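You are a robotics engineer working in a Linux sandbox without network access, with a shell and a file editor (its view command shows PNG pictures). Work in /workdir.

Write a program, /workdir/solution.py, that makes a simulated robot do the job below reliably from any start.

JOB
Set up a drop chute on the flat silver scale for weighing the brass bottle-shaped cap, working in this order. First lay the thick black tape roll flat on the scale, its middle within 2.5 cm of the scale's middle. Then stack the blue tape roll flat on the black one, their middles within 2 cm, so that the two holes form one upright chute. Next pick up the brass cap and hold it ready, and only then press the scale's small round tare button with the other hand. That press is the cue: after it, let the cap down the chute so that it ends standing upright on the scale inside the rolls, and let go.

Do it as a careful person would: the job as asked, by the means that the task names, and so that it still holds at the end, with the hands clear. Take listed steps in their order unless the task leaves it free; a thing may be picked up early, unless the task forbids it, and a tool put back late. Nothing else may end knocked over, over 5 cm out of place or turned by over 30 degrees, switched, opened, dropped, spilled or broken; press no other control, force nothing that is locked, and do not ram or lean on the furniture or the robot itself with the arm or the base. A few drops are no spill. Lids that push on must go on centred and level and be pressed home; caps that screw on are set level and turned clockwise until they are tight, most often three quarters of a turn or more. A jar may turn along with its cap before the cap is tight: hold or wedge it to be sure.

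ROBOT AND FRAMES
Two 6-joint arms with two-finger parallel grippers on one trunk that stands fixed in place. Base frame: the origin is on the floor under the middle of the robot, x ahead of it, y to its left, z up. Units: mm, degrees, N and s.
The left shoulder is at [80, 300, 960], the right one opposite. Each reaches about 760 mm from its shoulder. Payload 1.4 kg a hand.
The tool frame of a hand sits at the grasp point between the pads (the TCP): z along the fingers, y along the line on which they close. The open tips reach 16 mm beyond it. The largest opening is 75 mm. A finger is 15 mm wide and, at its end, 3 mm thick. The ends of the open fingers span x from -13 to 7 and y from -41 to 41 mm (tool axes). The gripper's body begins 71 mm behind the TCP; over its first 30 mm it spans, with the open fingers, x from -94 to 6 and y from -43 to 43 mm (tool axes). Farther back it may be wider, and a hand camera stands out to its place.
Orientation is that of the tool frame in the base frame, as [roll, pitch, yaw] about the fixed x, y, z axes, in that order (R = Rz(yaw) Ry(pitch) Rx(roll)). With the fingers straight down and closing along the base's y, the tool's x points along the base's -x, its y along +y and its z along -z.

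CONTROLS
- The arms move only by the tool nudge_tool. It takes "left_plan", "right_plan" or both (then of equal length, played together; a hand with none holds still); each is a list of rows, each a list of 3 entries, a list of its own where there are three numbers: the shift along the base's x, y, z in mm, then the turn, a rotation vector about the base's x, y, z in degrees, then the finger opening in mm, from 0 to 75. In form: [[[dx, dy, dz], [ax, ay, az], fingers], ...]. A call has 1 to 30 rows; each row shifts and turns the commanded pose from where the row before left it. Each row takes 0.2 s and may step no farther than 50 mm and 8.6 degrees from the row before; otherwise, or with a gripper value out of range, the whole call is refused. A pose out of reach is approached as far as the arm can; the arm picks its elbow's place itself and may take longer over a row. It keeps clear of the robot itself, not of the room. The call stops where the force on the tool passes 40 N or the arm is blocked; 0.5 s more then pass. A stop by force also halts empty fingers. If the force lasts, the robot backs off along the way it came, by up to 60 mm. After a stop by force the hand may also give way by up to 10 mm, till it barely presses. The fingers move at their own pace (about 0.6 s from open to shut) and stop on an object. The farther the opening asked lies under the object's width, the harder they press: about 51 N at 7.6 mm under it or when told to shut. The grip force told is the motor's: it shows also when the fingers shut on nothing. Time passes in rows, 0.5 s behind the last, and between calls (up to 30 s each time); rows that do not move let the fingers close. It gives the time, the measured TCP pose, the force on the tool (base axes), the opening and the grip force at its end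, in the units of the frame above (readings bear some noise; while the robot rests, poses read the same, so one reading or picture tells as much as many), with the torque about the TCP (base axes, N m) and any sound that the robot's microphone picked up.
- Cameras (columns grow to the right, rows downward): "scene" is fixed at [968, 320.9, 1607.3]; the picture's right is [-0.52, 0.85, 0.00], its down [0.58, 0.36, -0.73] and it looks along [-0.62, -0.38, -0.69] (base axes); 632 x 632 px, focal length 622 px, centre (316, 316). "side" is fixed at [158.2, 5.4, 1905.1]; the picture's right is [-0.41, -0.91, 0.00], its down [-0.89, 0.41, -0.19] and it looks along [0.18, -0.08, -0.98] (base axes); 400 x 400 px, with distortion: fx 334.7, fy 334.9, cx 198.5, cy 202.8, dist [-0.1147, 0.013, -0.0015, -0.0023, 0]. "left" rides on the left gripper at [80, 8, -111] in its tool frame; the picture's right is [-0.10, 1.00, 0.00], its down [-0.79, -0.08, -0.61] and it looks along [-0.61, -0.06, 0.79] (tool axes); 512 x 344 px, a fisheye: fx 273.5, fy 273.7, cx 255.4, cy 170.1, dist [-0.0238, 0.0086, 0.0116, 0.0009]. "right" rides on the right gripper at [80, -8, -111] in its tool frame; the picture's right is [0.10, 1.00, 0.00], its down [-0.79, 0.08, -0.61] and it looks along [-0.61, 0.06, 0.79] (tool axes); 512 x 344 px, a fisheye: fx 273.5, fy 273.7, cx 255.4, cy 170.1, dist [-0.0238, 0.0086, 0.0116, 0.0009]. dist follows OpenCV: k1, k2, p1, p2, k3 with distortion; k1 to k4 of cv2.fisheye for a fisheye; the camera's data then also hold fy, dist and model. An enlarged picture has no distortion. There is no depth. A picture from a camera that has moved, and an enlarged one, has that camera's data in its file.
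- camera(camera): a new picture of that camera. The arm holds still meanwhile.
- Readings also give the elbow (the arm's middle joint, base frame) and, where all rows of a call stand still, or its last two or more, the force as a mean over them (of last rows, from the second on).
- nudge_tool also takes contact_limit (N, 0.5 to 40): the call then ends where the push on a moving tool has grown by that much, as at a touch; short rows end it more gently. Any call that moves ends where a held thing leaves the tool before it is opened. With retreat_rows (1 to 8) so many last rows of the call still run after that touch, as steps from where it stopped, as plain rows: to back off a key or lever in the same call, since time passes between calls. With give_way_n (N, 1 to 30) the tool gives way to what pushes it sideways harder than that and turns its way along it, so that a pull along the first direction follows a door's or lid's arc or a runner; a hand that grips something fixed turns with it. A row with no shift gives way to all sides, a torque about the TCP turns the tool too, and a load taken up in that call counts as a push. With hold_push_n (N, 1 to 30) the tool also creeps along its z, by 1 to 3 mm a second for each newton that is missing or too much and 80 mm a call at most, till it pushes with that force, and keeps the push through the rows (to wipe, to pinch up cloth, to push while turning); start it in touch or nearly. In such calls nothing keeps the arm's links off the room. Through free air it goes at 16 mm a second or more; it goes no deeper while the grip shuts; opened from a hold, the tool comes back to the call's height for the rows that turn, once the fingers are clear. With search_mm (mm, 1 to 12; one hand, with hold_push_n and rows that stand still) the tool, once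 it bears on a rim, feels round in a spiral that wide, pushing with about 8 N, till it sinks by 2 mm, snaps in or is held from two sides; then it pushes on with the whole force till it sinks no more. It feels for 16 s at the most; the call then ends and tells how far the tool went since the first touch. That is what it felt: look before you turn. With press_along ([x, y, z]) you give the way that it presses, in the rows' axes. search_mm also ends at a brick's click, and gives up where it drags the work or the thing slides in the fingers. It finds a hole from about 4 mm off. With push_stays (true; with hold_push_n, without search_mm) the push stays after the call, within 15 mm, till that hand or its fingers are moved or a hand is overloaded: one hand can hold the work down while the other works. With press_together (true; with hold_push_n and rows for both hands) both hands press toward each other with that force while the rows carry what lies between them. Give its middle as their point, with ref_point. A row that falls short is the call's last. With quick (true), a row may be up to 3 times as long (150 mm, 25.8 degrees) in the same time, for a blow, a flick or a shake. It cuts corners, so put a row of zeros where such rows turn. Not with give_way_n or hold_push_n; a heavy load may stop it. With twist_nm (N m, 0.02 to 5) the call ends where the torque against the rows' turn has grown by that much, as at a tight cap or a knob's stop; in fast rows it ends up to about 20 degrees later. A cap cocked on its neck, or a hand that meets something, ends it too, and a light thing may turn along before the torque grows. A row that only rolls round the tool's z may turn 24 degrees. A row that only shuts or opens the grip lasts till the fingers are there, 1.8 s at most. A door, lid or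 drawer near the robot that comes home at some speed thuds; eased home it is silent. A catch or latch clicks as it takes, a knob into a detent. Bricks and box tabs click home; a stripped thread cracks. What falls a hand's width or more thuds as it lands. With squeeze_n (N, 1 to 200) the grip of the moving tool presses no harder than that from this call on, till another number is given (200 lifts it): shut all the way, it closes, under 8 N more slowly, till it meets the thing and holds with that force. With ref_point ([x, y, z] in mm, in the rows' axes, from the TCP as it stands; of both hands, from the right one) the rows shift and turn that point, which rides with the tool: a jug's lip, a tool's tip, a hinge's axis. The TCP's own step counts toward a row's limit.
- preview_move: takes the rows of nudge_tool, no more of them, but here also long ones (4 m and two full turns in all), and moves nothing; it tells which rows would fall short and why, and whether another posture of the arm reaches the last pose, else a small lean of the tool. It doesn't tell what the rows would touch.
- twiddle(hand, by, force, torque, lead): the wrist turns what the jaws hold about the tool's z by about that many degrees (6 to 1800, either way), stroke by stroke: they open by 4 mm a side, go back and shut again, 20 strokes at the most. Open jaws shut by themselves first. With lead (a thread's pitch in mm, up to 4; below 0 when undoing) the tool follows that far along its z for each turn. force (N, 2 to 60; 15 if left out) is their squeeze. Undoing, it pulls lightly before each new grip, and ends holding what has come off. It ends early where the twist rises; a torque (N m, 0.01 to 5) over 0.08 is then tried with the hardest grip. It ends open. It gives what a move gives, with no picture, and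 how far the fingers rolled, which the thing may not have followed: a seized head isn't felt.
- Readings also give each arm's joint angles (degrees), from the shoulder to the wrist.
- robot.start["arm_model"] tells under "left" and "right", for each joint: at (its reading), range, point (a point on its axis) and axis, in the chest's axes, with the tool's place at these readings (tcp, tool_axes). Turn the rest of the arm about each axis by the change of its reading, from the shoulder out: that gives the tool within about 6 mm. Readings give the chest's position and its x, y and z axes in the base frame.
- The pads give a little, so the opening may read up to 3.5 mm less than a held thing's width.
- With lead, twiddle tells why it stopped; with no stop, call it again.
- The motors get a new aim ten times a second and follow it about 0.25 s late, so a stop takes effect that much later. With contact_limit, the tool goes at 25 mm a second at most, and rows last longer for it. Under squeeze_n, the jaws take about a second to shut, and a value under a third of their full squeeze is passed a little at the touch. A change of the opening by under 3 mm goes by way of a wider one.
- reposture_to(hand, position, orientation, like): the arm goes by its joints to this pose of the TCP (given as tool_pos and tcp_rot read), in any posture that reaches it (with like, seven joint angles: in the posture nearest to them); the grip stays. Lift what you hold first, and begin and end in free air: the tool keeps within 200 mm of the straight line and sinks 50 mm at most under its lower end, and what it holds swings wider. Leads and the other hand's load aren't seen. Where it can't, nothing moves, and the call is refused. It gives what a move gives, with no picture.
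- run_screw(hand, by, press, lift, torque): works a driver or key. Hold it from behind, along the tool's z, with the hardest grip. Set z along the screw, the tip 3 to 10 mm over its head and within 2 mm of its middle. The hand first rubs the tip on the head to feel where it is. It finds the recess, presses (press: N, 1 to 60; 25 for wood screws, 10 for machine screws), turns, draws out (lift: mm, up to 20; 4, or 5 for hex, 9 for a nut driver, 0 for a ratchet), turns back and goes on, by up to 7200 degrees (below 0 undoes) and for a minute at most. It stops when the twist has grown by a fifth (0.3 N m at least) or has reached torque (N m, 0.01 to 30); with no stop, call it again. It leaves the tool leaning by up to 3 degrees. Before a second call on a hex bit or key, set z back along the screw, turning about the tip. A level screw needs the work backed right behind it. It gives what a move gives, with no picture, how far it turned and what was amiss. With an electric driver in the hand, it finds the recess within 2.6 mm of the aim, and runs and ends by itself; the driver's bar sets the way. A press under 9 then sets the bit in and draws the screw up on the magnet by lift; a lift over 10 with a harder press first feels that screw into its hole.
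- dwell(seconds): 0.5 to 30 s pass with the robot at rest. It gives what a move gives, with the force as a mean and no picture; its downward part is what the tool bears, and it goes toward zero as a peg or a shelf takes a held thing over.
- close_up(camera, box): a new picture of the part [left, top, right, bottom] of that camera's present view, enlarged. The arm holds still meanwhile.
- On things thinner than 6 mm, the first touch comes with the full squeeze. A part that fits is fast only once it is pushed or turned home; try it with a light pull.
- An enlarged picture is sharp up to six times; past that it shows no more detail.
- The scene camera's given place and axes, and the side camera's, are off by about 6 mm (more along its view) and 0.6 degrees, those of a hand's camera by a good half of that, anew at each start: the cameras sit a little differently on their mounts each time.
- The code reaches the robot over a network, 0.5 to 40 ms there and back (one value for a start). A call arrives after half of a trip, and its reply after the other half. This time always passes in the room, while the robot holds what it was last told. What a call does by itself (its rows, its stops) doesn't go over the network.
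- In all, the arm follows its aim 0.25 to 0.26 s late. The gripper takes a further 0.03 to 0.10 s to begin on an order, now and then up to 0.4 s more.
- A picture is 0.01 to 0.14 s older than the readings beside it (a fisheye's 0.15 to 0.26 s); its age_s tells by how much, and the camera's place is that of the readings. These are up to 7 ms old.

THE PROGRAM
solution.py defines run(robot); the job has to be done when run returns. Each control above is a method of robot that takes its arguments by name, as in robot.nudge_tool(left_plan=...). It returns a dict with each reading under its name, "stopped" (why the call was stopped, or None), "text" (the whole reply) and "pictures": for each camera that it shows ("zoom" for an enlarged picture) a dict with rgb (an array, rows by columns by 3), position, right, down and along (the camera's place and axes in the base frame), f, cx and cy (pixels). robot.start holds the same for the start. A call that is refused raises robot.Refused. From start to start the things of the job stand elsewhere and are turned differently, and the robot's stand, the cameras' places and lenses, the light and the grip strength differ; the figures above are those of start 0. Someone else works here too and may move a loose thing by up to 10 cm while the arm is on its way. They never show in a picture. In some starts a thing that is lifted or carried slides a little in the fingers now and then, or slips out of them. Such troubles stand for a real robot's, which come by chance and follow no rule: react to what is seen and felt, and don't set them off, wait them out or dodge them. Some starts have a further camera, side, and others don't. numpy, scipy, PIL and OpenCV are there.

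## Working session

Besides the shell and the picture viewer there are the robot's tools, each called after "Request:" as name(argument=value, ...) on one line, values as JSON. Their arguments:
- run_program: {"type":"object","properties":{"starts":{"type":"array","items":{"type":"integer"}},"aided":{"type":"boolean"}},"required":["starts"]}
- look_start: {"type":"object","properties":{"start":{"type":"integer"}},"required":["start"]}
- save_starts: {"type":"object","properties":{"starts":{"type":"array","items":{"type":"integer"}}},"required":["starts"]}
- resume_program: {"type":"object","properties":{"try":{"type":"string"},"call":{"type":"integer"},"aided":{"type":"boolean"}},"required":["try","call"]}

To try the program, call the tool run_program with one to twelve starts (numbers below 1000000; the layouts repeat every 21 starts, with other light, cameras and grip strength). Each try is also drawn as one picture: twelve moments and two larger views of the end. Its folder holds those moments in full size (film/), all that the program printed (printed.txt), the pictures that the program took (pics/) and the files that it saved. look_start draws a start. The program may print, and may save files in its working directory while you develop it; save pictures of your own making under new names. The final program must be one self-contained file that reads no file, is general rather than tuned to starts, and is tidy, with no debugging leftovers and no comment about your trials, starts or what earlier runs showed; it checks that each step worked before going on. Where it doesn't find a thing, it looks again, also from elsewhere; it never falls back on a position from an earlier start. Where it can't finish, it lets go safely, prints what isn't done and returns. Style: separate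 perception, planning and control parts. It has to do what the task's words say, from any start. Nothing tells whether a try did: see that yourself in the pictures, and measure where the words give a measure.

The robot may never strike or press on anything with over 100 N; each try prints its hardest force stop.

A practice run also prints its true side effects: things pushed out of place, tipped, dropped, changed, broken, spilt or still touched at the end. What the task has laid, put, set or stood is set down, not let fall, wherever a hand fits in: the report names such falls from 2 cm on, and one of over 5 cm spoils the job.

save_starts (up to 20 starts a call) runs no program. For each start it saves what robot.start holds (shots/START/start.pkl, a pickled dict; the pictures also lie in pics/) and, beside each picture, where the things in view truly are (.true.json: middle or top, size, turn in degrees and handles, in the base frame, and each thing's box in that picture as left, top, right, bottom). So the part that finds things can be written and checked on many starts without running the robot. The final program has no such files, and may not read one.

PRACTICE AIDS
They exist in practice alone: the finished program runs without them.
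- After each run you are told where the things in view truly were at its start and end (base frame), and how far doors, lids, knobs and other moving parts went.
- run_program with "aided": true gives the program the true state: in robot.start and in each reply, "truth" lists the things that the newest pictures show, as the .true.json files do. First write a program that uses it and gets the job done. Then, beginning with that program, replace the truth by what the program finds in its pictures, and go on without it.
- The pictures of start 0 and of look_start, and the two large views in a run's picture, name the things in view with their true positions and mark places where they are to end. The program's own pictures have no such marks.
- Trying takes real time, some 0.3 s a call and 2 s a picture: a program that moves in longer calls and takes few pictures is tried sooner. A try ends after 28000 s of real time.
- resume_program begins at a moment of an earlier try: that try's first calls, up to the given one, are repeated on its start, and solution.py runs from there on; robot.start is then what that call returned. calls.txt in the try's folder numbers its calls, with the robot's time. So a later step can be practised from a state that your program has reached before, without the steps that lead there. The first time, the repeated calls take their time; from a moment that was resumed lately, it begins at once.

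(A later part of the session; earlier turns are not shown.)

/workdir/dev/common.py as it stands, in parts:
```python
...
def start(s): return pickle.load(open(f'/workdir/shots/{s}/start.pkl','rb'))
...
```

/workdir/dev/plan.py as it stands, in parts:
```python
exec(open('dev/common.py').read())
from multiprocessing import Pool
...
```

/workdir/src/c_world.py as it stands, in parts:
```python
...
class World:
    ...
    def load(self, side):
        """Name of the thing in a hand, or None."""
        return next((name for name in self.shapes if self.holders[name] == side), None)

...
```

```bash
cd /workdir && cat dev/mont.py; ls runs/011_start8 runs/011_start8/pics | head -50; python dev/mont.py dev/v.png 3 632 shots/8/pics/000_scene.png shots/11/pics/000_scene.png shots/16/pics/000_scene.png runs/011_start8/o010_scene.jpg runs/011_start11/o093_scene.jpg shots/11/pics/000_side.png
```

```text
import sys
from PIL import Image, ImageDraw
out=sys.argv[1]; cols=int(sys.argv[2]); w=int(sys.argv[3]); fs=sys.argv[4:]
ims=[Image.open(f).convert('RGB') for f in fs]
ims=[i.resize((w,int(i.height*w/i.width)),Image.LANCZOS) for i in ims]
rows=[ims[i:i+cols] for i in range(0,len(ims),cols)]
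H=sum(max(i.height for i in r) for r in rows)
m=Image.new('RGB',(w*cols,H)); y=0;k=0
for r in rows:
    for j,i in enumerate(r):
        ImageDraw.Draw(i).text((4,4),'/'.join(fs[k].split('/')[-3:]),fill=(255,255,0)); k+=1
        m.paste(i,(j*w,y))
    y+=max(i.height for i in r)
m.save(out)
runs/011_start8:
calls.txt
film
film.png
log.txt
o010_scene.jpg
o010_side.jpg
o012_left.jpg
o014_right.jpg
o015_scene.jpg
o016_scene.jpg
o017_scene.jpg
o018_scene.jpg
o019_scene.jpg
o020_scene.jpg
o021_scene.jpg
o022_scene.jpg
o023_scene.jpg
o024_scene.jpg
o025_scene.jpg
o026_scene.jpg
o027_scene.jpg
o028_scene.jpg
o029_scene.jpg
o030_scene.jpg
pics
printed.txt
snap.pkl
solution.py

runs/011_start8/pics:
000_left.json
000_left.png
000_right.json
000_right.png
000_scene.json
000_scene.png
000_side.json
000_side.png
001_zoom.json
001_zoom.png
002_zoom.json
002_zoom.png
003_zoom.json
003_zoom.png
005_zoom.json
005_zoom.png
006_zoom.json
006_zoom.png
008_zoom.json
```

View /workdir/dev/v.png

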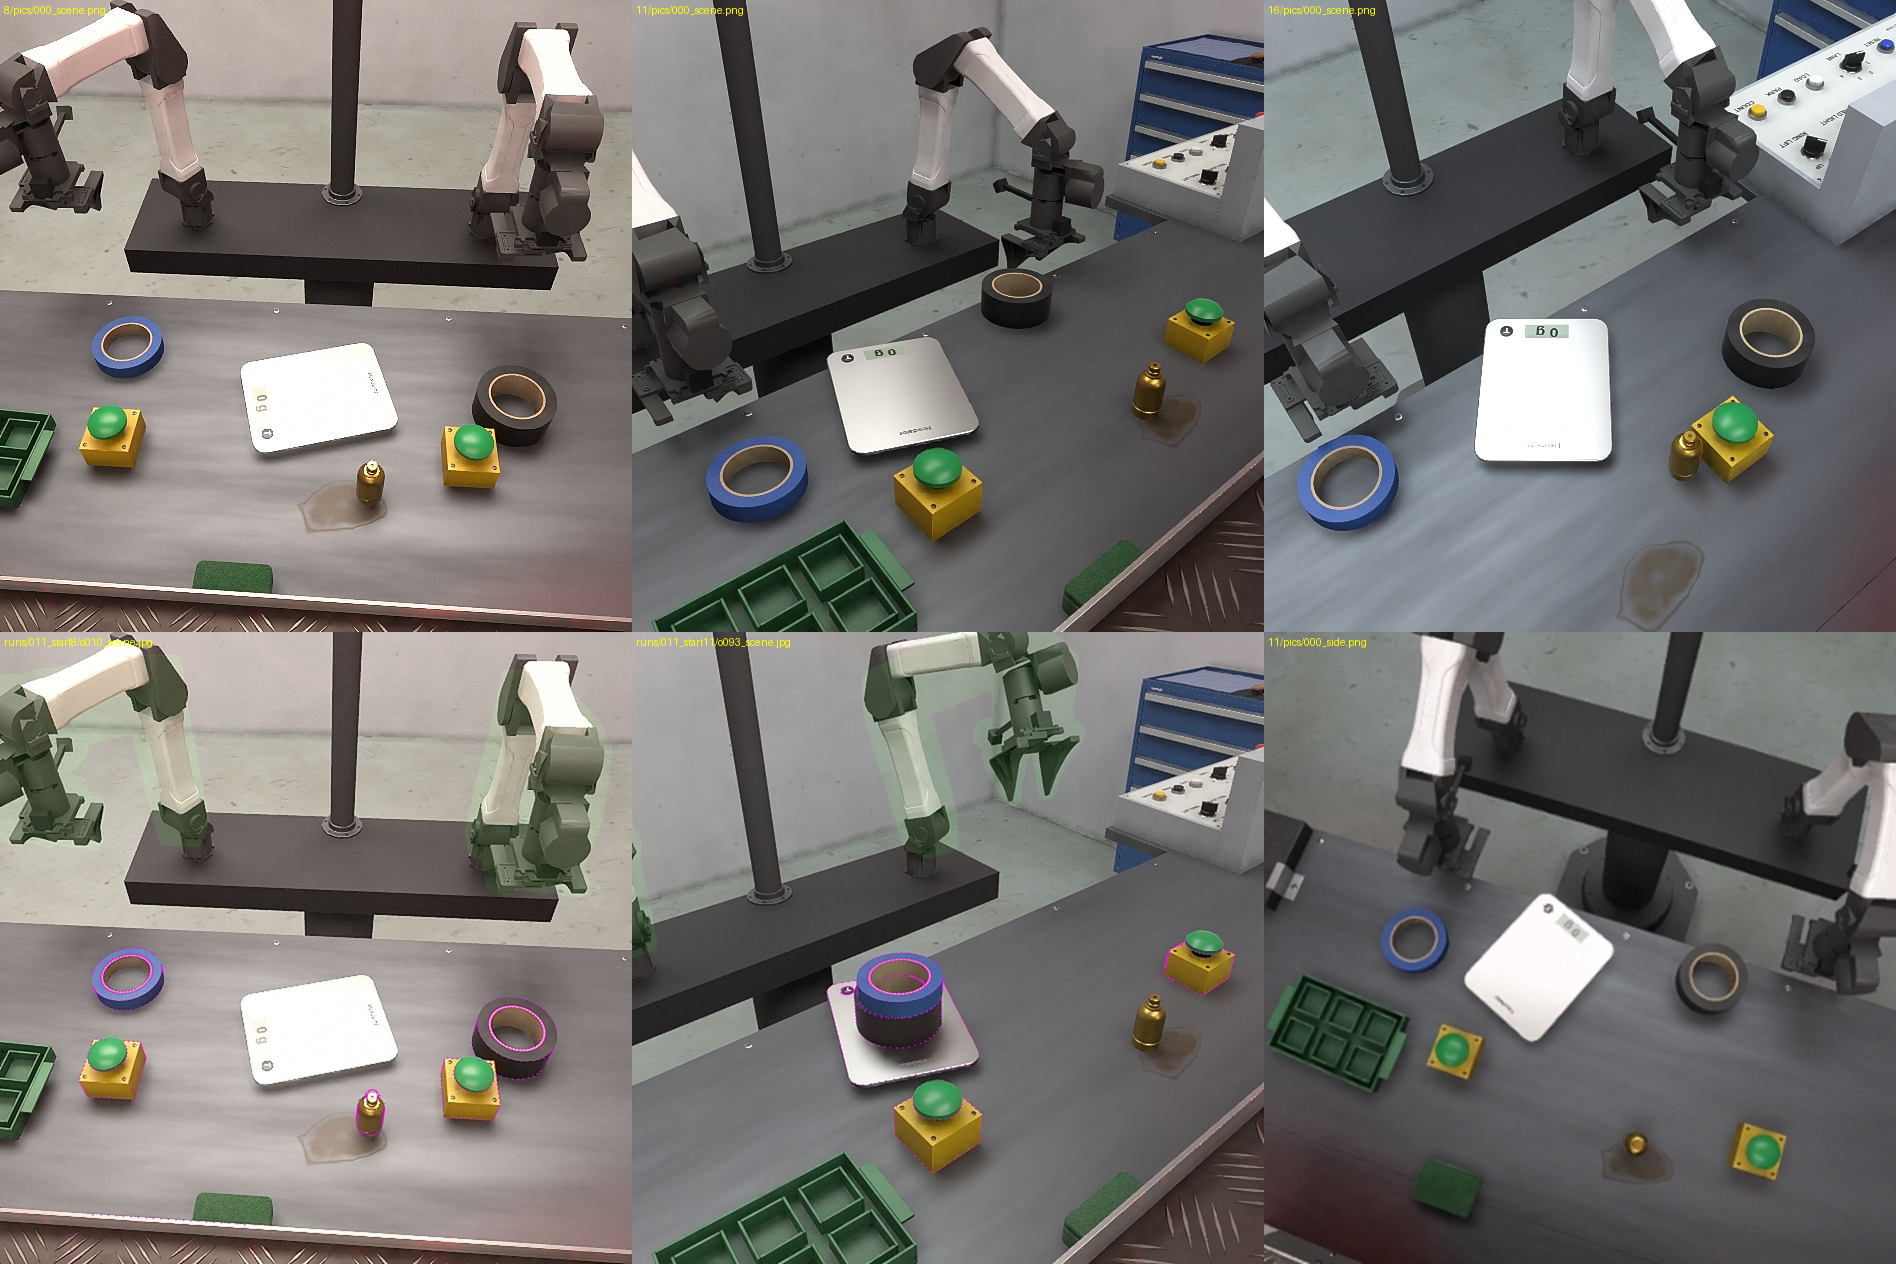

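```bash
cd /workdir && ls runs/011_start11/pics | grep png | head -14 | tr '\n' ' '; cat runs/011_start11/calls.txt | head -14 | cut -c1-150; cat > dev/z.py <<'E'
exec(open('dev/common.py').read())
def pic(f):
    d=json.load(open(f.replace('.png','.json'))); d['rgb']=np.array(Image.open(f).convert('RGB')); return d
E
python - <<'E'
import json
print(json.load(open('/workdir/runs/011_start11/pics/005_zoom.json')))
E
python dev/mont.py dev/v.png 4 450 runs/011_start8/pics/00[4-7]_zoom.png runs/011_start11/pics/00[4-7]_zoom.png runs/011_start11/pics/01[0-2]_zoom.png
```

```text
000_left.png 000_right.png 000_scene.png 000_side.png 001_zoom.png 002_zoom.png 003_zoom.png 005_zoom.png 006_zoom.png 008_zoom.png 009_zoom.png 010_zoom.png 011_zoom.png 013_zoom.png 1 1.4 s close_up
2 4.3 s close_up
3 11.7 s close_up
4 12.7 s close_up
5 29.2 s close_up
6 29.4 s close_up
7 29.5 s close_up
8 33.0 s close_up
9 36.4 s close_up
10 37.3 s close_up
11 37.4 s close_up
12 58.2 s close_up
13 61.5 s nudge_tool
14 63.9 s nudge_tool
{'position': [1088.2, -479.9, 1487.1], 'right': [0.6299, 0.7767, 0.0], 'down': [0.4203, -0.3408, -0.8409], 'along': [-0.6532, 0.5297, -0.5411], 'f': 4073.4, 'cx': -911.5, 'cy': -121.5, 'age_s': 0.097}
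```

View /workdir/dev/v.png

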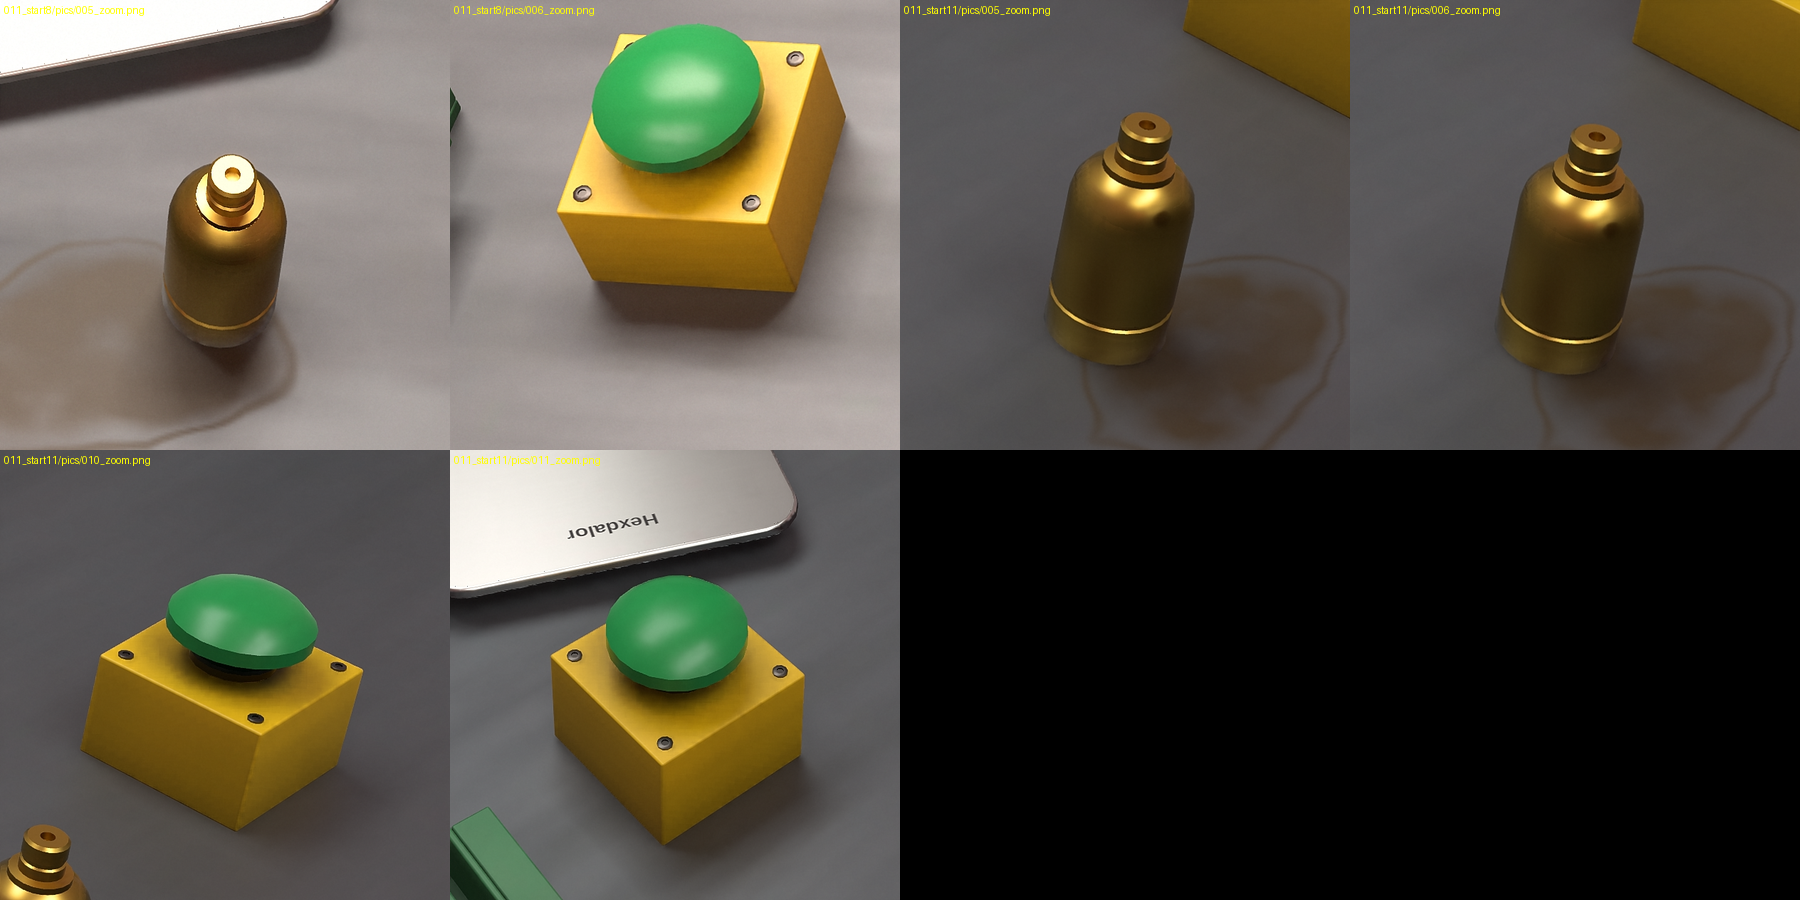

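```bash
cd /workdir && python - <<'E'
import pickle
d=pickle.load(open('shots/0/start.pkl','rb')); print(d['arm_model']['left']['range'])
E
sed -n 44,53p runs/011_start11/log.txt | cut -c1-200; echo; grep -H "lean" runs/01[01]_*/log.txt | grep -E "(bla|blu|bra):[0-9.-]+>\[[^]]*\]e" | grep -v "^[^ ]* *[0-9]\{1,2\} LOOK.*b1.*>" | sed 's/runs.//;s/.log.txt//' | cut -c1-170 | head -30; echo; grep -h -o -E "(bla|blu|bra):[0-9.-]+(>\[[^]]*\])?e\[[^]]*\]lean[0-9]+/[0-9]+" runs/01[01]_*/log.txt | sed -E 's/:.*lean[0-9]+//' | sort | uniq -c | tr '\n' ' '
```

```text
[[-148.0, 173.0], [-88.0, 118.0], [0.0, 0.0], [2.0, 175.0], [-88.0, 88.0], [2.0, 178.0], [-118.0, 118.0]]
 38 -- place right -5.989672007056399 0.0s
 39 t114 r 30 cmd [202.3 -562.3 75.0] lag [-2.5 5.8 5.6] F [-14 3 -7] w 0.0 22.0  
 40 t116 r 7 cmd [58.1 -27.9 -49.6] lag [2.0 -0.4 2.4] F [-3 1 -2] w 0.0 22.0  
 41 t118 r 5 cmd [-0.6 -5.4 -9.0] lag [-0.0 2.0 -2.3] F [-9 2 -4] w 0.0 22.0  
 42 LOOK scene   bla:0.94e[-2 -1 1]lean0/1 blu:0.98 b1:0.93 b2:0.87 bra:0.97e[-94 212 -39]lean94/0 
 43 LOOK right   bla:0.75e[-3 -1 0]lean0/1 sca:0.00e[224 -294 0]lean0/0 corr [0.2 0.7 0.2 0.0 0.0 -0.0]
 44 LOOK scene zoom  bla:0.95e[-3 -1 0]lean0/1 blu:0.99 b2:0.90 
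 45 LOOK side zoom  bla:0.90e[-3 -1 -0]lean1/1 blu:0.99 sca:0.00e[224 -294 0]lean0/0 b2:1.00 
 47 -- find  scale scene True 14.1s
 47 -- place right 26.848711287590234 0.0s

010_start1: 50 LOOK right   bla:0.89 blu:0.00 bra:0.79>[23 31 0]e[19 30 0]lean0/0 b1:0.94 corr [-0.1 -2.4 1.0 0.9 1.6 0.1]
010_start2: 28 LOOK scene   bla:0.98>[3 -0 -2]e[-3 0 -1]lean5/4 blu:0.98 sca:0.89 bra:0.77 b1:0.97 b2:0.85 
010_start2: 31 LOOK scene   bla:0.98>[1 -1 -3]e[-2 1 1]lean4/5 blu:0.98 sca:0.98 bra:0.79 b1:0.97 b2:0.85 
010_start2: 61 LOOK scene   bla:0.93 blu:1.00>[3 1 -0]e[-2 -1 1]lean3/3 sca:0.93 bra:0.78 b1:0.97 b2:0.87 
010_start5: 31 LOOK scene   bla:0.99>[3 -1 -2]e[5 -0 -1]lean4/4 blu:0.99e[5 -2 1]lean0/0 sca:0.99e[6 -1 -1]lean0/0 b1:0.92 bra:0.87e[5 -1 0]lean0/0 
010_start6: 57 LOOK scene   bla:0.96 blu:0.97>[2 -3 -2]e[-3 2 -1]lean3/2 sca:0.82 bra:0.89 b1:0.96 b2:0.98 
010_start7: 34 LOOK scene   bla:0.97>[3 -0 -3]e[-0 -0 -1]lean5/4 blu:1.00 sca:0.84 b1:0.96 b2:0.94 bra:0.74 
010_start7: 71 LOOK right   bla:0.95 blu:0.79>[-3 1 -4]e[0 -1 -1]lean0/2 sca:0.87 b1:0.96 bra:0.51 corr [-2.9 -0.0 -4.1 -0.4 0.3 0.0]
011_start10: 32 LOOK scene   bla:0.99>[2 1 -3]e[-0 -3 -1]lean2/3 blu:1.00 sca:1.00 bra:0.81 b1:0.95 b2:0.80 
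011_start10: 64 LOOK scene   bla:0.86 blu:1.00>[4 -0 -2]e[-1 -2 -1]lean3/3 sca:0.93 bra:0.84 b1:0.95 b2:0.84 
011_start10: 68 LOOK scene   bla:0.76 blu:1.00>[3 3 -7]e[0 2 3]lean7/8 sca:0.98 bra:0.83 b1:0.97 b2:0.84 
011_start10: 69 LOOK right   bla:0.61 blu:0.99>[-1 -3 -3]e[-0 -2 1]lean8/8 bra:0.00 b1:0.93 b2:0.98 corr [-0.8 -1.5 2.3 -0.1 0.1 0.0]
011_start12: 69 LOOK right   bla:0.93e[5 0 -0]lean0/0 blu:0.83>[3 2 -3]e[4 -1 -2]lean6/3 b1:0.94 b2:0.69 bra:0.63e[5 2 -0]lean0/0 corr [0.0 -0.2 -1.0 -0.1 0.2 0.0]
011_start12: 73 LOOK right   bla:0.96e[5 0 -0]lean0/0 blu:0.84>[-1 -0 -3]e[5 0 -2]lean1/2 sca:0.96 bra:0.70 corr [-1.3 -0.7 -2.7 -0.4 0.1 0.2]
011_start13:  6 LOOK scene   bla:1.00e[9 6 -0]lean0/0 blu:0.97e[6 5 1]lean0/0 sca:0.91e[8 6 -0]lean0/0 bra:0.90>[5 0 -0]e[6 4 -0]lean0/0 b1:0.88 b2:0.86 
011_start13: 34 LOOK scene   bla:0.93>[14 -3 -17]e[5 3 3]lean10/12 blu:0.97 sca:0.90e[5 2 -0]lean0/0 bra:0.79 b1:0.90 b2:0.86 
011_start13:118 LOOK scene   bla:0.58e[5 2 -0]lean0/0 blu:1.00 sca:0.94e[5 1 -1]lean0/0 bra:0.84>[-4 0 3]e[-0 1 5]lean1/1 b1:0.89 b2:0.88 
011_start14: 28 LOOK scene   bla:0.98>[5 -2 -1]e[0 1 2]lean3/2 blu:1.00 sca:0.94 bra:0.89 b1:0.94 
011_start16: 28 LOOK scene   bla:0.97>[-0 -2 -2]e[1 1 -1]lean5/5 blu:0.99 sca:0.98 bra:0.83 b1:0.82 
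011_start17: 26 LOOK scene   bla:0.96>[3 1 -1]e[0 -2 -1]lean4/3 blu:0.99 sca:0.85 bra:0.80e[1 -5 0]lean0/0 b1:0.89 b2:0.89 
011_start17: 27 LOOK left   bla:0.92>[1 -2 1]e[2 -4 0]lean3/3 bra:1.00e[1 -5 0]lean0/0 b1:0.90 b2:0.88 corr [-0.5 0.0 -0.5 0.1 0.2 -0.1]
011_start17: 57 LOOK scene   bla:0.91 blu:1.00>[3 2 -1]e[-1 -5 1]lean2/2 sca:0.90 bra:0.81e[1 -5 -0]lean0/0 b1:0.92 b2:0.91 
011_start18: 91 LOOK right   blu:0.92>[-1 -2 -3]e[2 -1 0]lean0/1 bla:0.89 corr [-1.6 -1.3 -3.0 -0.6 0.3 0.2]
011_start18:126 LOOK scene   blu:1.00 sca:0.96 bra:0.87>[-6 5 -1]e[5 5 23]lean4/6 b1:1.00 b2:0.83 
011_start18:127 LOOK left   bra:0.85>[-0 -4 -8]e[3 2 9]lean5/6 corr [-1.2 0.9 -0.2 0.1 0.0 0.0]
011_start18:132 LOOK scene   sca:0.99 bra:0.95>[2 -3 1]e[1 -3 -2]lean0/2 b1:1.00 b2:0.85 
011_start18:148 LOOK left   bra:0.89>[1 2 2]e[2 -1 2]lean1/1 b2:0.95 corr [-0.3 -0.0 -0.9 0.4 0.3 -0.1]
011_start9: 29 LOOK left   bla:0.77>[5 -1 -3]e[1 -3 -1]lean4/3 sca:0.67 b1:0.85 corr [-0.6 -0.3 -0.8 0.1 0.0 -0.1]

    132 bla/0      26 bla/1       4 bla/12       6 bla/2      10 bla/3      18 bla/4       6 bla/5       2 bla/7     119 blu/0      23 blu/1      20 blu/2      17 blu/3       4 blu/4       2 blu/8     172 bra/0      55 bra/1      16 bra/2       6 bra/3       8 bra/4       2 bra/5       2 bra/6 
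```

```bash
cd /workdir && python dev/mont.py dev/v.png 3 600 runs/010_start1/pics/000_right.png $(ls runs/010_start1/o*_right.jpg | head -1) runs/010_start1/pics/000_scene.png $(ls runs/011_start16/o*_left.jpg | head -1) runs/011_start16/pics/000_left.png runs/011_start13/pics/000_scene.png
```

```text
(no output)
```

View /workdir/dev/v.png

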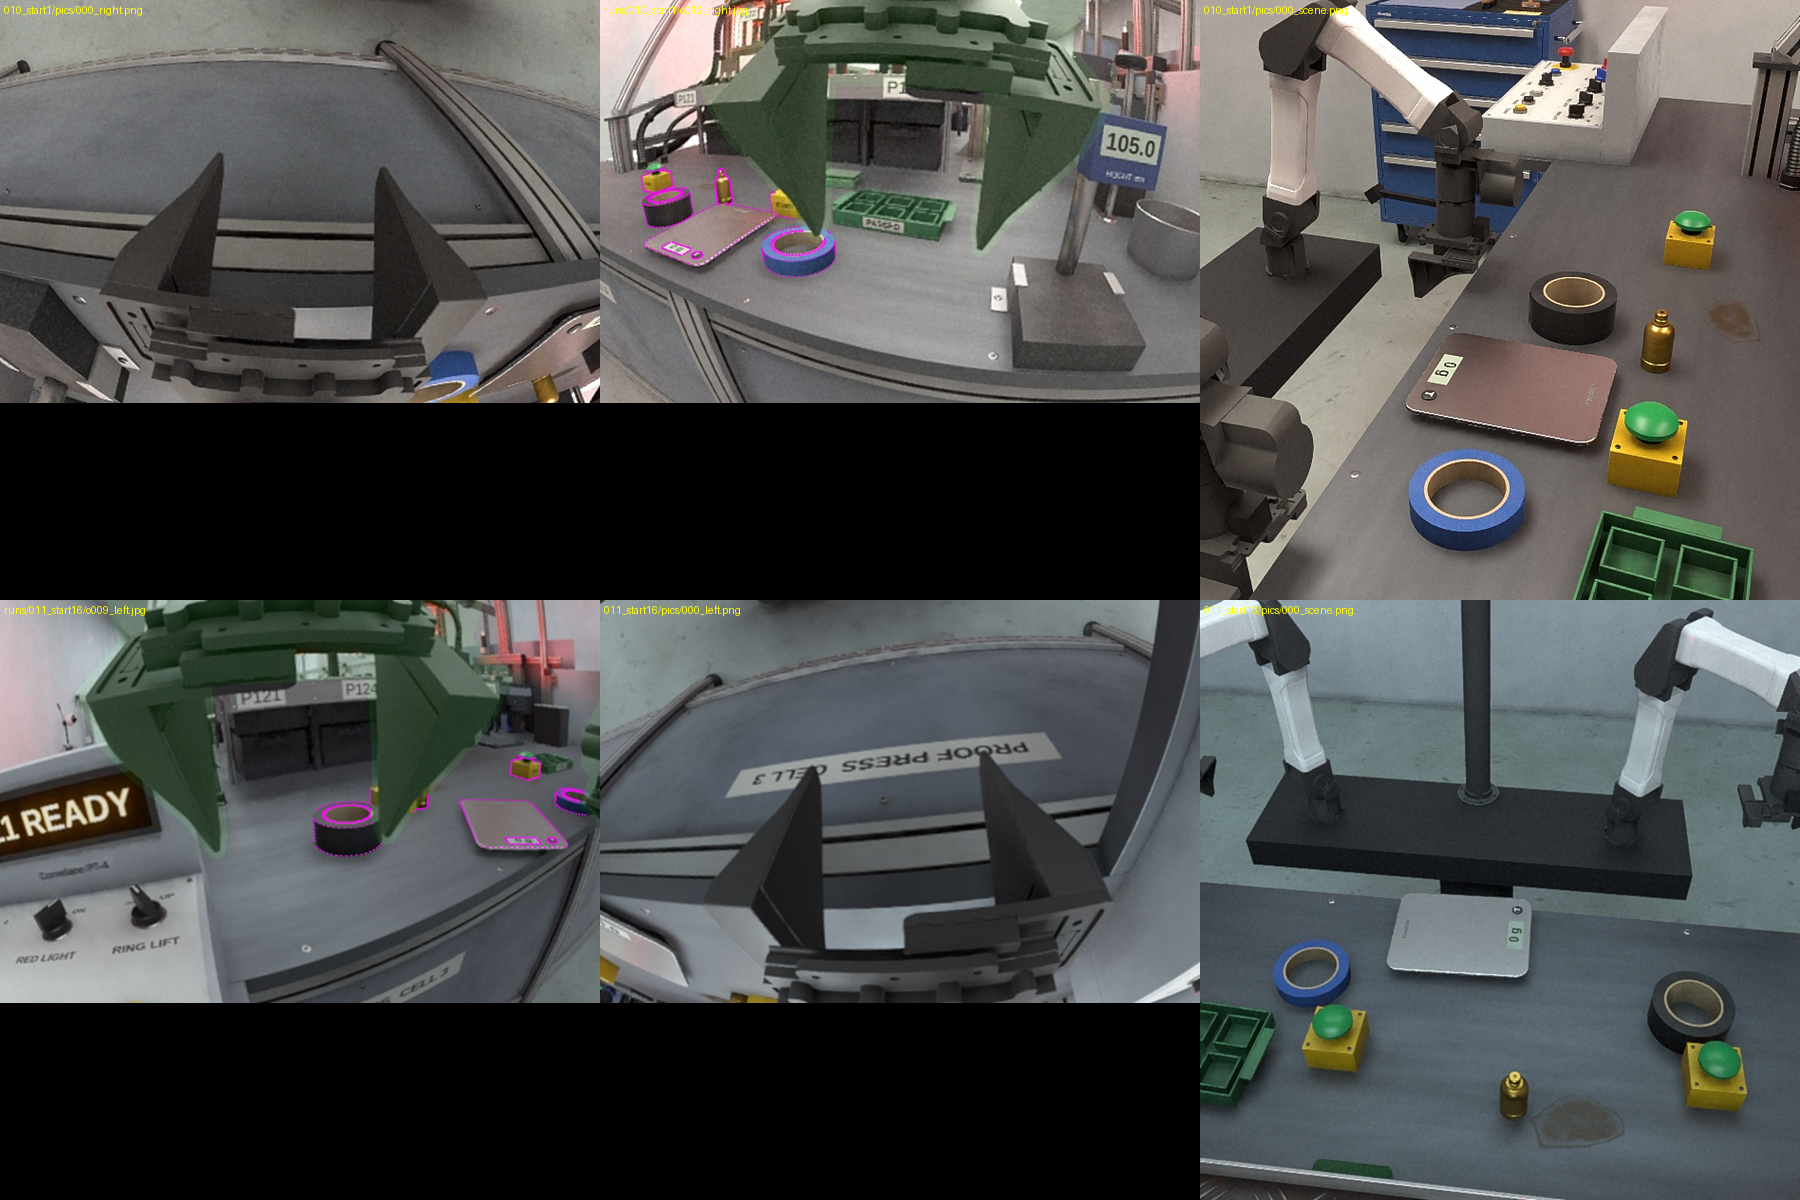

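```bash
cd /workdir && grep -h " 0\.00\|:0\.00" runs/01[01]_*/log.txt | grep -o -E "LOOK [a-z]+|(bla|blu|bra|sca|b1|b2):0.00" | tr '\n' ' ' | sed 's/LOOK/\n/g' | sort | uniq -c | sort -rn | head -20; sed -n 66,76p runs/010_start1/log.txt | cut -c1-160; python dev/mont.py dev/v.png 2 900 runs/010_start1/o050_right.jpg runs/011_start10/o069_right.jpg runs/011_start11/o012_scene.jpg runs/011_start18/o126_scene.jpg
```

```text
     10  right bra:0.00 
      4  side bra:0.00 
      4  right blu:0.00 
      3  side sca:0.00 
      3  scene bra:0.00 
      2  scene blu:0.00 
      2  right sca:0.00 
      2  right bla:0.00 
      2  left blu:0.00 
      2  left b1:0.00 
      1  side blu:0.00 
      1  side bla:0.00 
      1  scene bla:0.00 
      1  right blu:0.00 bra:0.00 b1:0.00 b2:0.00 
      1  right b2:0.00 
      1  right b1:0.00 
      1  left bra:0.00 
      1  left bla:0.00 
      1 
 46 -- pick right blue roll cost 0.14 at [529 -209 923] az 9 tilt 45 roll -0 0.3s
 47 t72 r 3 cmd [0.0 0.0 0.0] lag [0.0 -0.5 -0.1] F [1 1 1] w 46.0 46.0  
 48 t75 r 14 cmd [242.3 163.4 -111.4] lag [-4.1 -0.5 -0.0] F [-5 -2 -0] w 46.0 46.0  
 49 LOOK scene   bla:0.93 blu:0.99 sca:1.00 bra:0.92 b1:0.94 b2:0.92 
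 50 LOOK right   bla:0.89 blu:0.00 bra:0.79>[23 31 0]e[19 30 0]lean0/0 b1:0.94 corr [-0.1 -2.4 1.0 0.9 1.6 0.1]
 51 t78 r 7 cmd [4.3 3.1 -26.9] lag [5.1 0.2 6.2] F [-2 -1 0] w 46.0 46.0  
 52 t79 r 5 cmd [-5.1 -0.2 -10.2] lag [-0.2 -0.0 -2.0] F [-2 -1 0] w 46.0 46.0  
 53 LOOK scene   bla:0.95 blu:0.98 sca:0.96 bra:0.92>[-22 -30 -0] b1:0.94 b2:0.92 
 54 LOOK right   bla:0.86 blu:0.97 sca:0.91 bra:0.78 b1:0.86 corr [-1.2 -0.3 -3.3 -0.5 -0.8 -0.1]
 55 t82 r 6 cmd [2.2 -0.2 -21.4] lag [0.5 0.3 1.2] F [0 0 2] w 46.0 46.0  
 56 t83 r 4 cmd [-0.5 -0.3 -5.2] lag [0.2 1.7 2.1] F [-0 1 2] w 46.0 46.0  
```

View /workdir/dev/v.png

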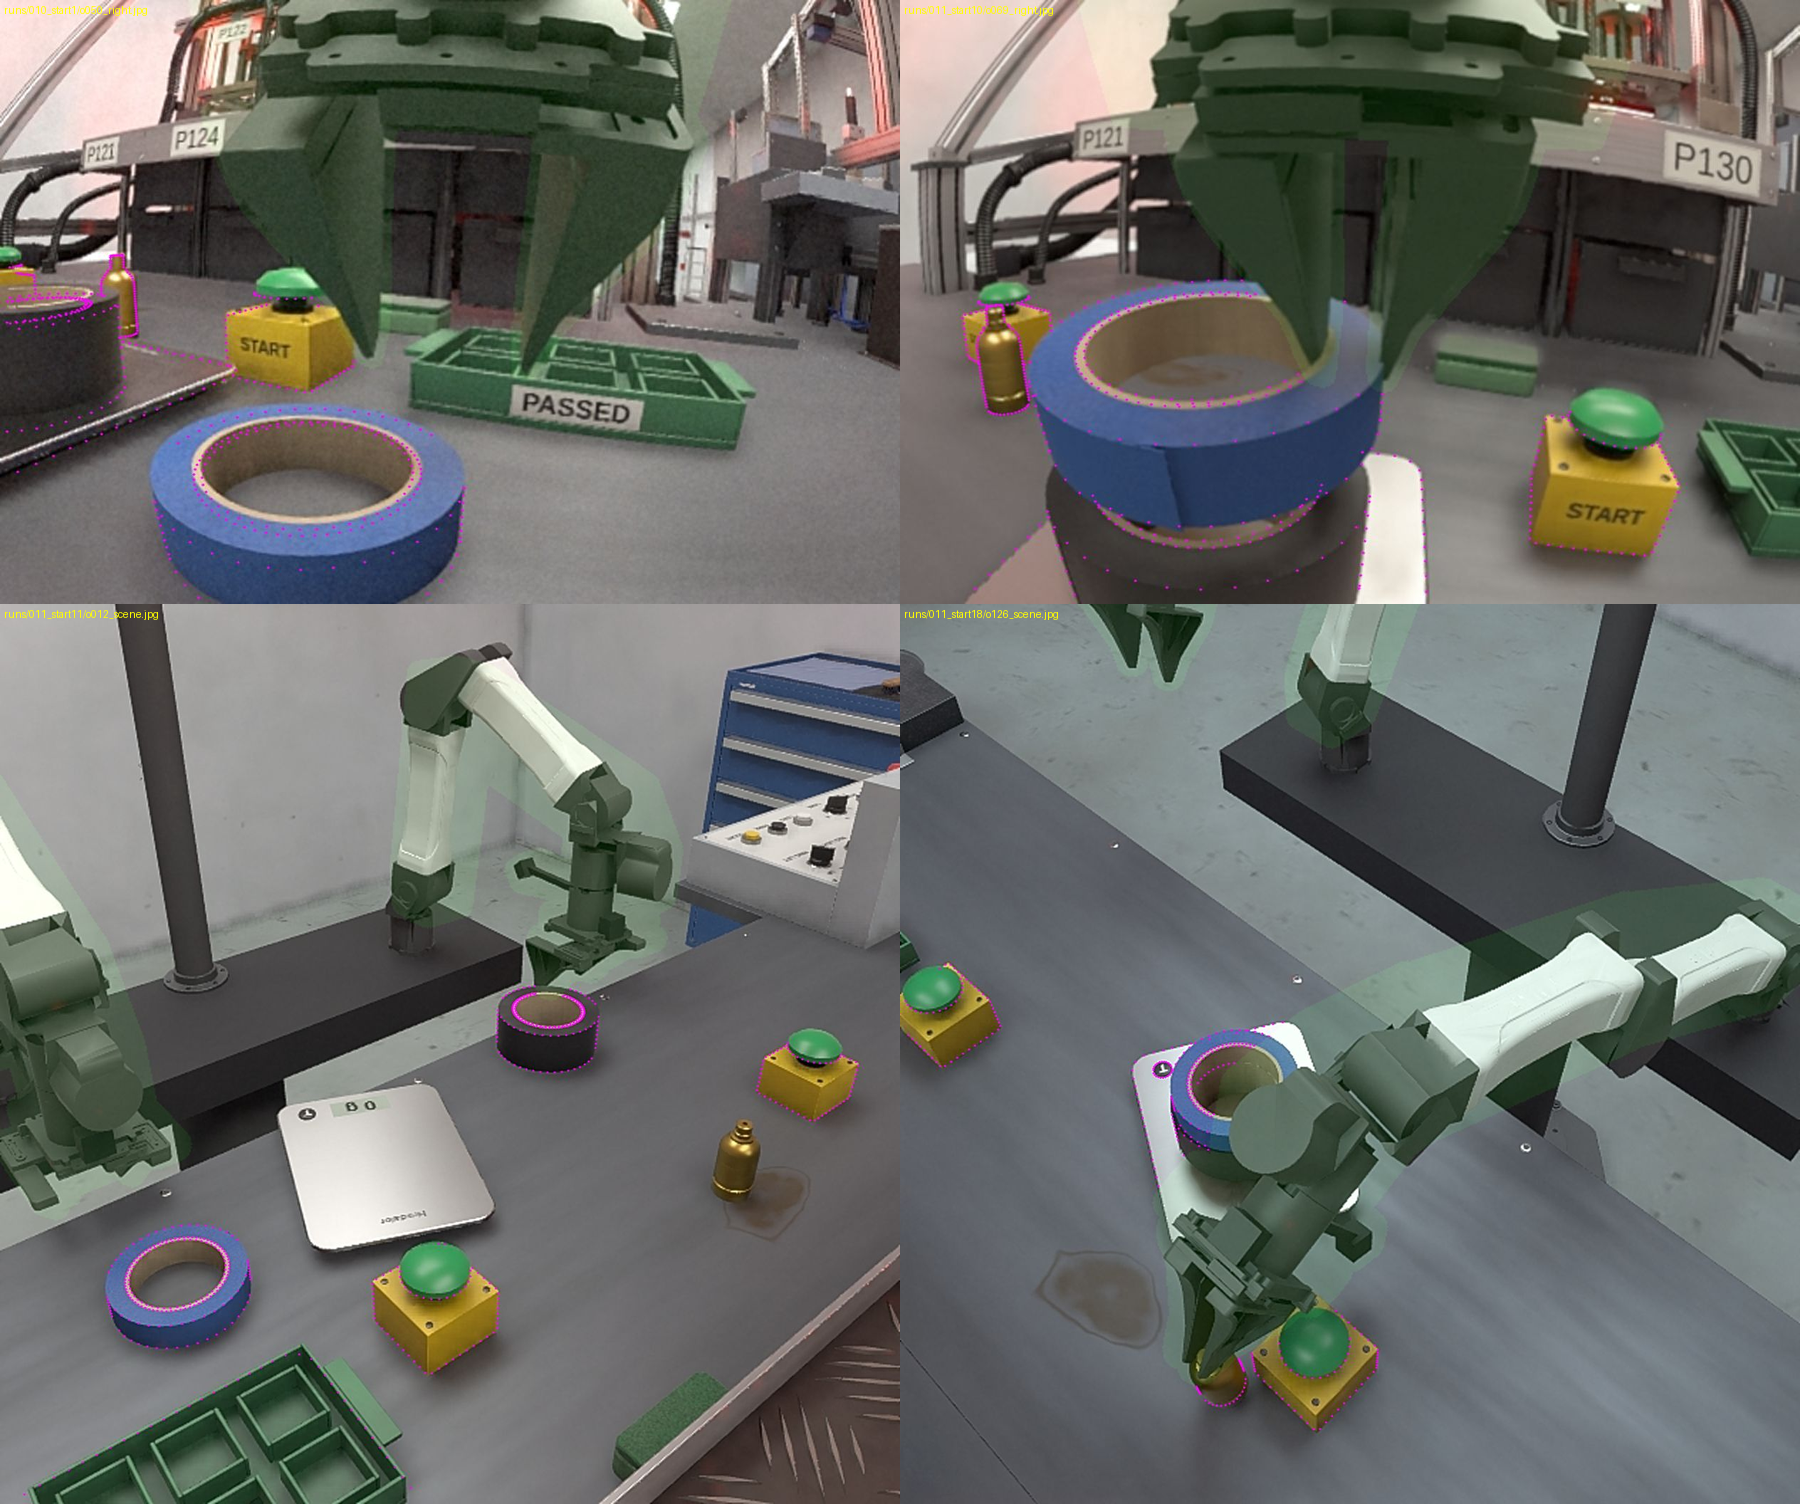

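```bash
cd /workdir && awk '$1>=112 && $1<=162' runs/011_start18/log.txt | cut -c1-170
```

```text
112 LOOK scene   blu:1.00 sca:0.96 bra:0.90 b1:1.00 b2:0.83 
113 LOOK left   bra:0.00 corr [0.0 0.0 0.0 -0.0 -0.0 0.0]
114 t164 l 6 cmd [-0.3 1.7 -23.3] lag [-1.3 -0.5 0.2] F [10 -2 1] w 40.0 39.6  
115 t165 l 3 cmd [1.4 0.5 -4.3] lag [-1.5 -0.3 4.1] F [3 -0 -0] w 40.0 39.6  
116 t166 l 3 cmd [1.5 0.3 -4.1] lag [-1.0 -0.2 4.5] F [-2 1 -0] w 40.0 39.6  
117 t168 l 3 cmd [0.9 0.2 -4.5] lag [0.5 -0.1 6.4] F [2 -0 1] w 40.0 39.6  
118 t169 l 4 cmd [-0.4 0.1 -6.5] lag [0.4 -0.3 5.8] F [-8 2 -0] w 40.0 39.6  
119 t170 l 4 cmd [-0.5 0.3 -5.8] lag [1.0 -0.2 2.4] F [1 -1 2] w 40.0 39.6  
120 LOOK left   bra:0.84 b1:0.62 corr [-1.8 -2.2 2.3 0.1 0.2 -0.0]
121 t172 l 4 cmd [0.8 2.6 -4.6] lag [-0.2 -0.9 2.4] F [-1 -2 1] w 40.0 39.6  
122 t173 l 3 cmd [0.2 0.8 -2.4] lag [-0.3 -0.6 0.5] F [1 -1 2] w 40.0 39.6  
123 t174 l 3 cmd [0.0 0.0 0.0] lag [0.4 0.5 -0.4] F [0 -0 2] w 0.0 13.9  
124 t176 l 6 cmd [0.0 -0.0 35.1] lag [-5.7 1.0 -32.5] F [-10 1 -4] w 0.0 13.9  
125 t178 l 6 cmd [0.3 -0.1 32.1] lag [-1.9 0.7 1.3] F [-12 2 -4] w 0.0 13.9  
126 LOOK scene   blu:1.00 sca:0.96 bra:0.87>[-6 5 -1]e[5 5 23]lean4/6 b1:1.00 b2:0.83 
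127 LOOK left   bra:0.85>[-0 -4 -8]e[3 2 9]lean5/6 corr [-1.2 0.9 -0.2 0.1 0.0 0.0]
127 == press_tare right left
127 -- touch right cost 0.20 at [576 -56 936] az 32 tilt 45 roll 0 0.5s
128 t180 r 3 cmd [0.0 0.0 0.0] lag [0.0 0.6 0.1] F [2 0 3] w 0.0 0.0  
129 t185 r 18 cmd [276.9 328.5 -86.0] lag [-2.0 0.2 4.5] F [4 1 1] w 0.0 0.0  
130 t187 l 10 cmd [-82.1 -101.1 30.4] lag [5.3 3.8 -14.6] F [12 -3 -1] w 0.0 13.9  
131 t189 l 5 cmd [-6.2 -3.8 14.7] lag [0.2 -0.9 -4.4] F [8 -2 -1] w 0.0 13.9  
132 LOOK scene   sca:0.99 bra:0.95>[2 -3 1]e[1 -3 -2]lean0/2 b1:1.00 b2:0.85 
133 LOOK right   blu:0.99 sca:0.93 bra:0.77e[1 -3 -1]lean0/2 b2:1.00 bla:0.95 corr [0.0 -1.0 0.8 -0.4 0.1 -0.2]
134 t191 r 7 cmd [1.7 1.1 -32.7] lag [1.2 0.6 3.3] F [-2 -0 0] w 0.0 0.0  
135 t193 r 4 cmd [-1.2 -0.7 -7.2] lag [-0.1 -0.2 -1.3] F [2 -1 1] w 0.0 0.0  
136 LOOK right   blu:1.00 sca:0.90 bra:-e[0 -3 -1]lean0/2 bla:1.00 corr [-0.0 -0.4 0.2 0.0 -0.0 0.0]
137 t194 r 5 cmd [0.2 0.6 -8.9] lag [0.2 0.3 1.0] F [0 0 2] w 0.0 0.0  
138 t196 r 4 cmd [-0.2 -0.3 -5.0] lag [-0.4 0.2 -0.4] F [1 0 2] w 0.0 0.0  
139 LOOK right   sca:0.91 bra:-e[0 -3 -1]lean0/2 bla:1.00 corr [-0.2 0.1 0.1 0.0 -0.0 0.0]
140 t198 r 5 cmd [0.6 -0.3 -5.2] lag [0.8 0.4 2.1] F [0 0 3] w 0.0 0.0  
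141 t200 r 9 cmd [-19.6 -9.3 -42.8] lag [19.1 9.5 38.0] F [-3 -2 6] w 0.0 0.0  {'heard': 'click'}
142 t202 r 8 cmd [19.8 9.4 42.4] lag [-18.8 -8.5 -38.3] F [-4 -3 0] w 0.0 0.0  
143 t204 r 7 cmd [-0.2 -0.1 40.2] lag [-1.3 -0.8 -12.4] F [-3 -1 -2] w 0.0 0.0  
144 t206 r 5 cmd [-0.1 -0.0 12.2] lag [0.7 -0.2 2.1] F [-3 -1 -2] w 0.0 0.0  
144 == park right
145 t210 r 19 cmd [-279.1 -330.8 96.7] lag [0.7 -0.1 2.3] F [1 -1 1] w 0.0 0.0  
145 == set_down left blue roll
145 -- place left -25.980943285984722 0.0s
146 t213 l 14 cmd [-105.3 -54.7 51.4] lag [2.1 -1.6 3.0] F [8 -4 2] w 0.0 13.9  
147 LOOK scene   blu:0.99 sca:0.97 bra:0.00e[1 -3 -0]lean1/1 b1:1.00 b2:0.83 bla:0.56 
148 LOOK left   bra:0.89>[1 2 2]e[2 -1 2]lean1/1 b2:0.95 corr [-0.3 -0.0 -0.9 0.4 0.3 -0.1]
149 t216 l 5 cmd [-3.1 -1.6 -10.6] lag [1.0 2.4 3.3] F [5 -2 -1] w 0.0 13.9  
150 t218 l 11 cmd [-1.5 -2.2 -76.1] lag [-4.2 2.2 13.9] F [0 0 -1] w 0.0 13.9  
151 t220 l 5 cmd [4.1 -2.3 -18.0] lag [-0.9 0.3 -0.5] F [-0 1 -0] w 0.0 13.9  
152 LOOK left   blu:0.95 sca:0.81 bra:-e[3 -1 0]lean0/0 b2:0.94 corr [-0.2 1.3 -0.7 -0.0 -0.2 -0.1]
153 t222 l 6 cmd [0.9 -1.5 -11.8] lag [0.4 0.5 1.9] F [0 0 -0] w 0.0 13.9  
154 t223 l 4 cmd [-2.6 1.2 -9.7] lag [2.4 -1.7 9.3] F [0 1 0] w 0.0 13.9  
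155 t224 l 3 cmd [0.0 0.0 0.0] lag [1.1 -0.8 2.3] F [0 -0 1] w 40.0 39.6  
156 t226 l 7 cmd [0.2 -0.1 49.7] lag [2.3 -0.7 -9.3] F [0 1 -2] w 40.0 39.6  
157 t228 l 4 cmd [0.0 -0.0 9.2] lag [0.6 -0.5 0.8] F [1 -0 -2] w 40.0 39.6  
158 LOOK scene   blu:1.00 sca:0.99 bra:0.63 b1:1.00 b2:0.83 bla:0.64 
159 LOOK left   blu:0.81 bra:0.84 b2:0.87 corr [0.0 -0.2 -1.0 0.0 0.1 0.1]
159 == park left
160 t232 l 18 cmd [-278.4 329.5 19.9] lag [-1.4 -0.4 7.9] F [-1 0 -4] w 40.0 39.6  
161 t234 l 4 cmd [1.2 0.6 -9.1] lag [-1.4 0.4 2.9] F [1 2 2] w 40.0 39.6  
161 == survey
161 == park left
161 == park right
162 LOOK scene   blu:1.00 sca:0.98 bra:0.74 b1:1.00 b2:0.85 bla:0.62 
```

```bash
cd /workdir && python dev/mont.py dev/v.png 2 900 runs/011_start18/o113_left.jpg runs/011_start18/o120_left.jpg runs/011_start18/o127_left.jpg runs/011_start18/o148_left.jpg; awk '$1>=103 && $1<=112' runs/011_start18/log.txt | cut -c1-170
```

```text
103 t150 r 20 cmd [-288.5 -390.6 22.8] lag [1.8 0.4 -2.9] F [2 -1 1] w 46.0 46.2  
103 == survey
103 == park left
103 == park right
104 LOOK scene   blu:1.00 sca:0.97 bra:0.80 b1:1.00 b2:0.85 bla:0.53 
104 == pick_up brass cap
104 -- pick left brass cap cost 0.55 at [765 209 978] az -0 tilt 70 roll -0 0.1s
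104 -- pick right brass cap cost inf at [769 211 983] az -35 tilt 30 roll -0 0.1s
105 t152 l 3 cmd [0.0 0.0 0.0] lag [0.0 0.0 0.0] F [-0 -0 0] w 40.0 39.6  
106 t156 l 20 cmd [472.8 -171.5 -39.6] lag [0.6 3.0 25.8] F [-11 2 -2] w 40.0 39.6  
107 t158 l 6 cmd [-0.6 -3.0 -25.9] lag [-0.5 1.3 -35.5] F [-9 2 -2] w 40.0 39.6  
108 t160 l 7 cmd [0.5 -1.3 35.4] lag [2.7 -1.3 -2.8] F [7 -1 -1] w 40.0 39.6  
109 LOOK scene   blu:1.00 sca:0.96 bra:0.94 b1:1.00 b2:0.83 
110 LOOK left   bra:0.82 corr [-1.2 -1.5 -2.6 -0.1 0.2 0.1]
111 t162 l 6 cmd [-1.9 3.1 -20.6] lag [0.4 -1.9 -1.8] F [16 -3 3] w 40.0 39.6  
112 LOOK scene   blu:1.00 sca:0.96 bra:0.90 b1:1.00 b2:0.83 
```

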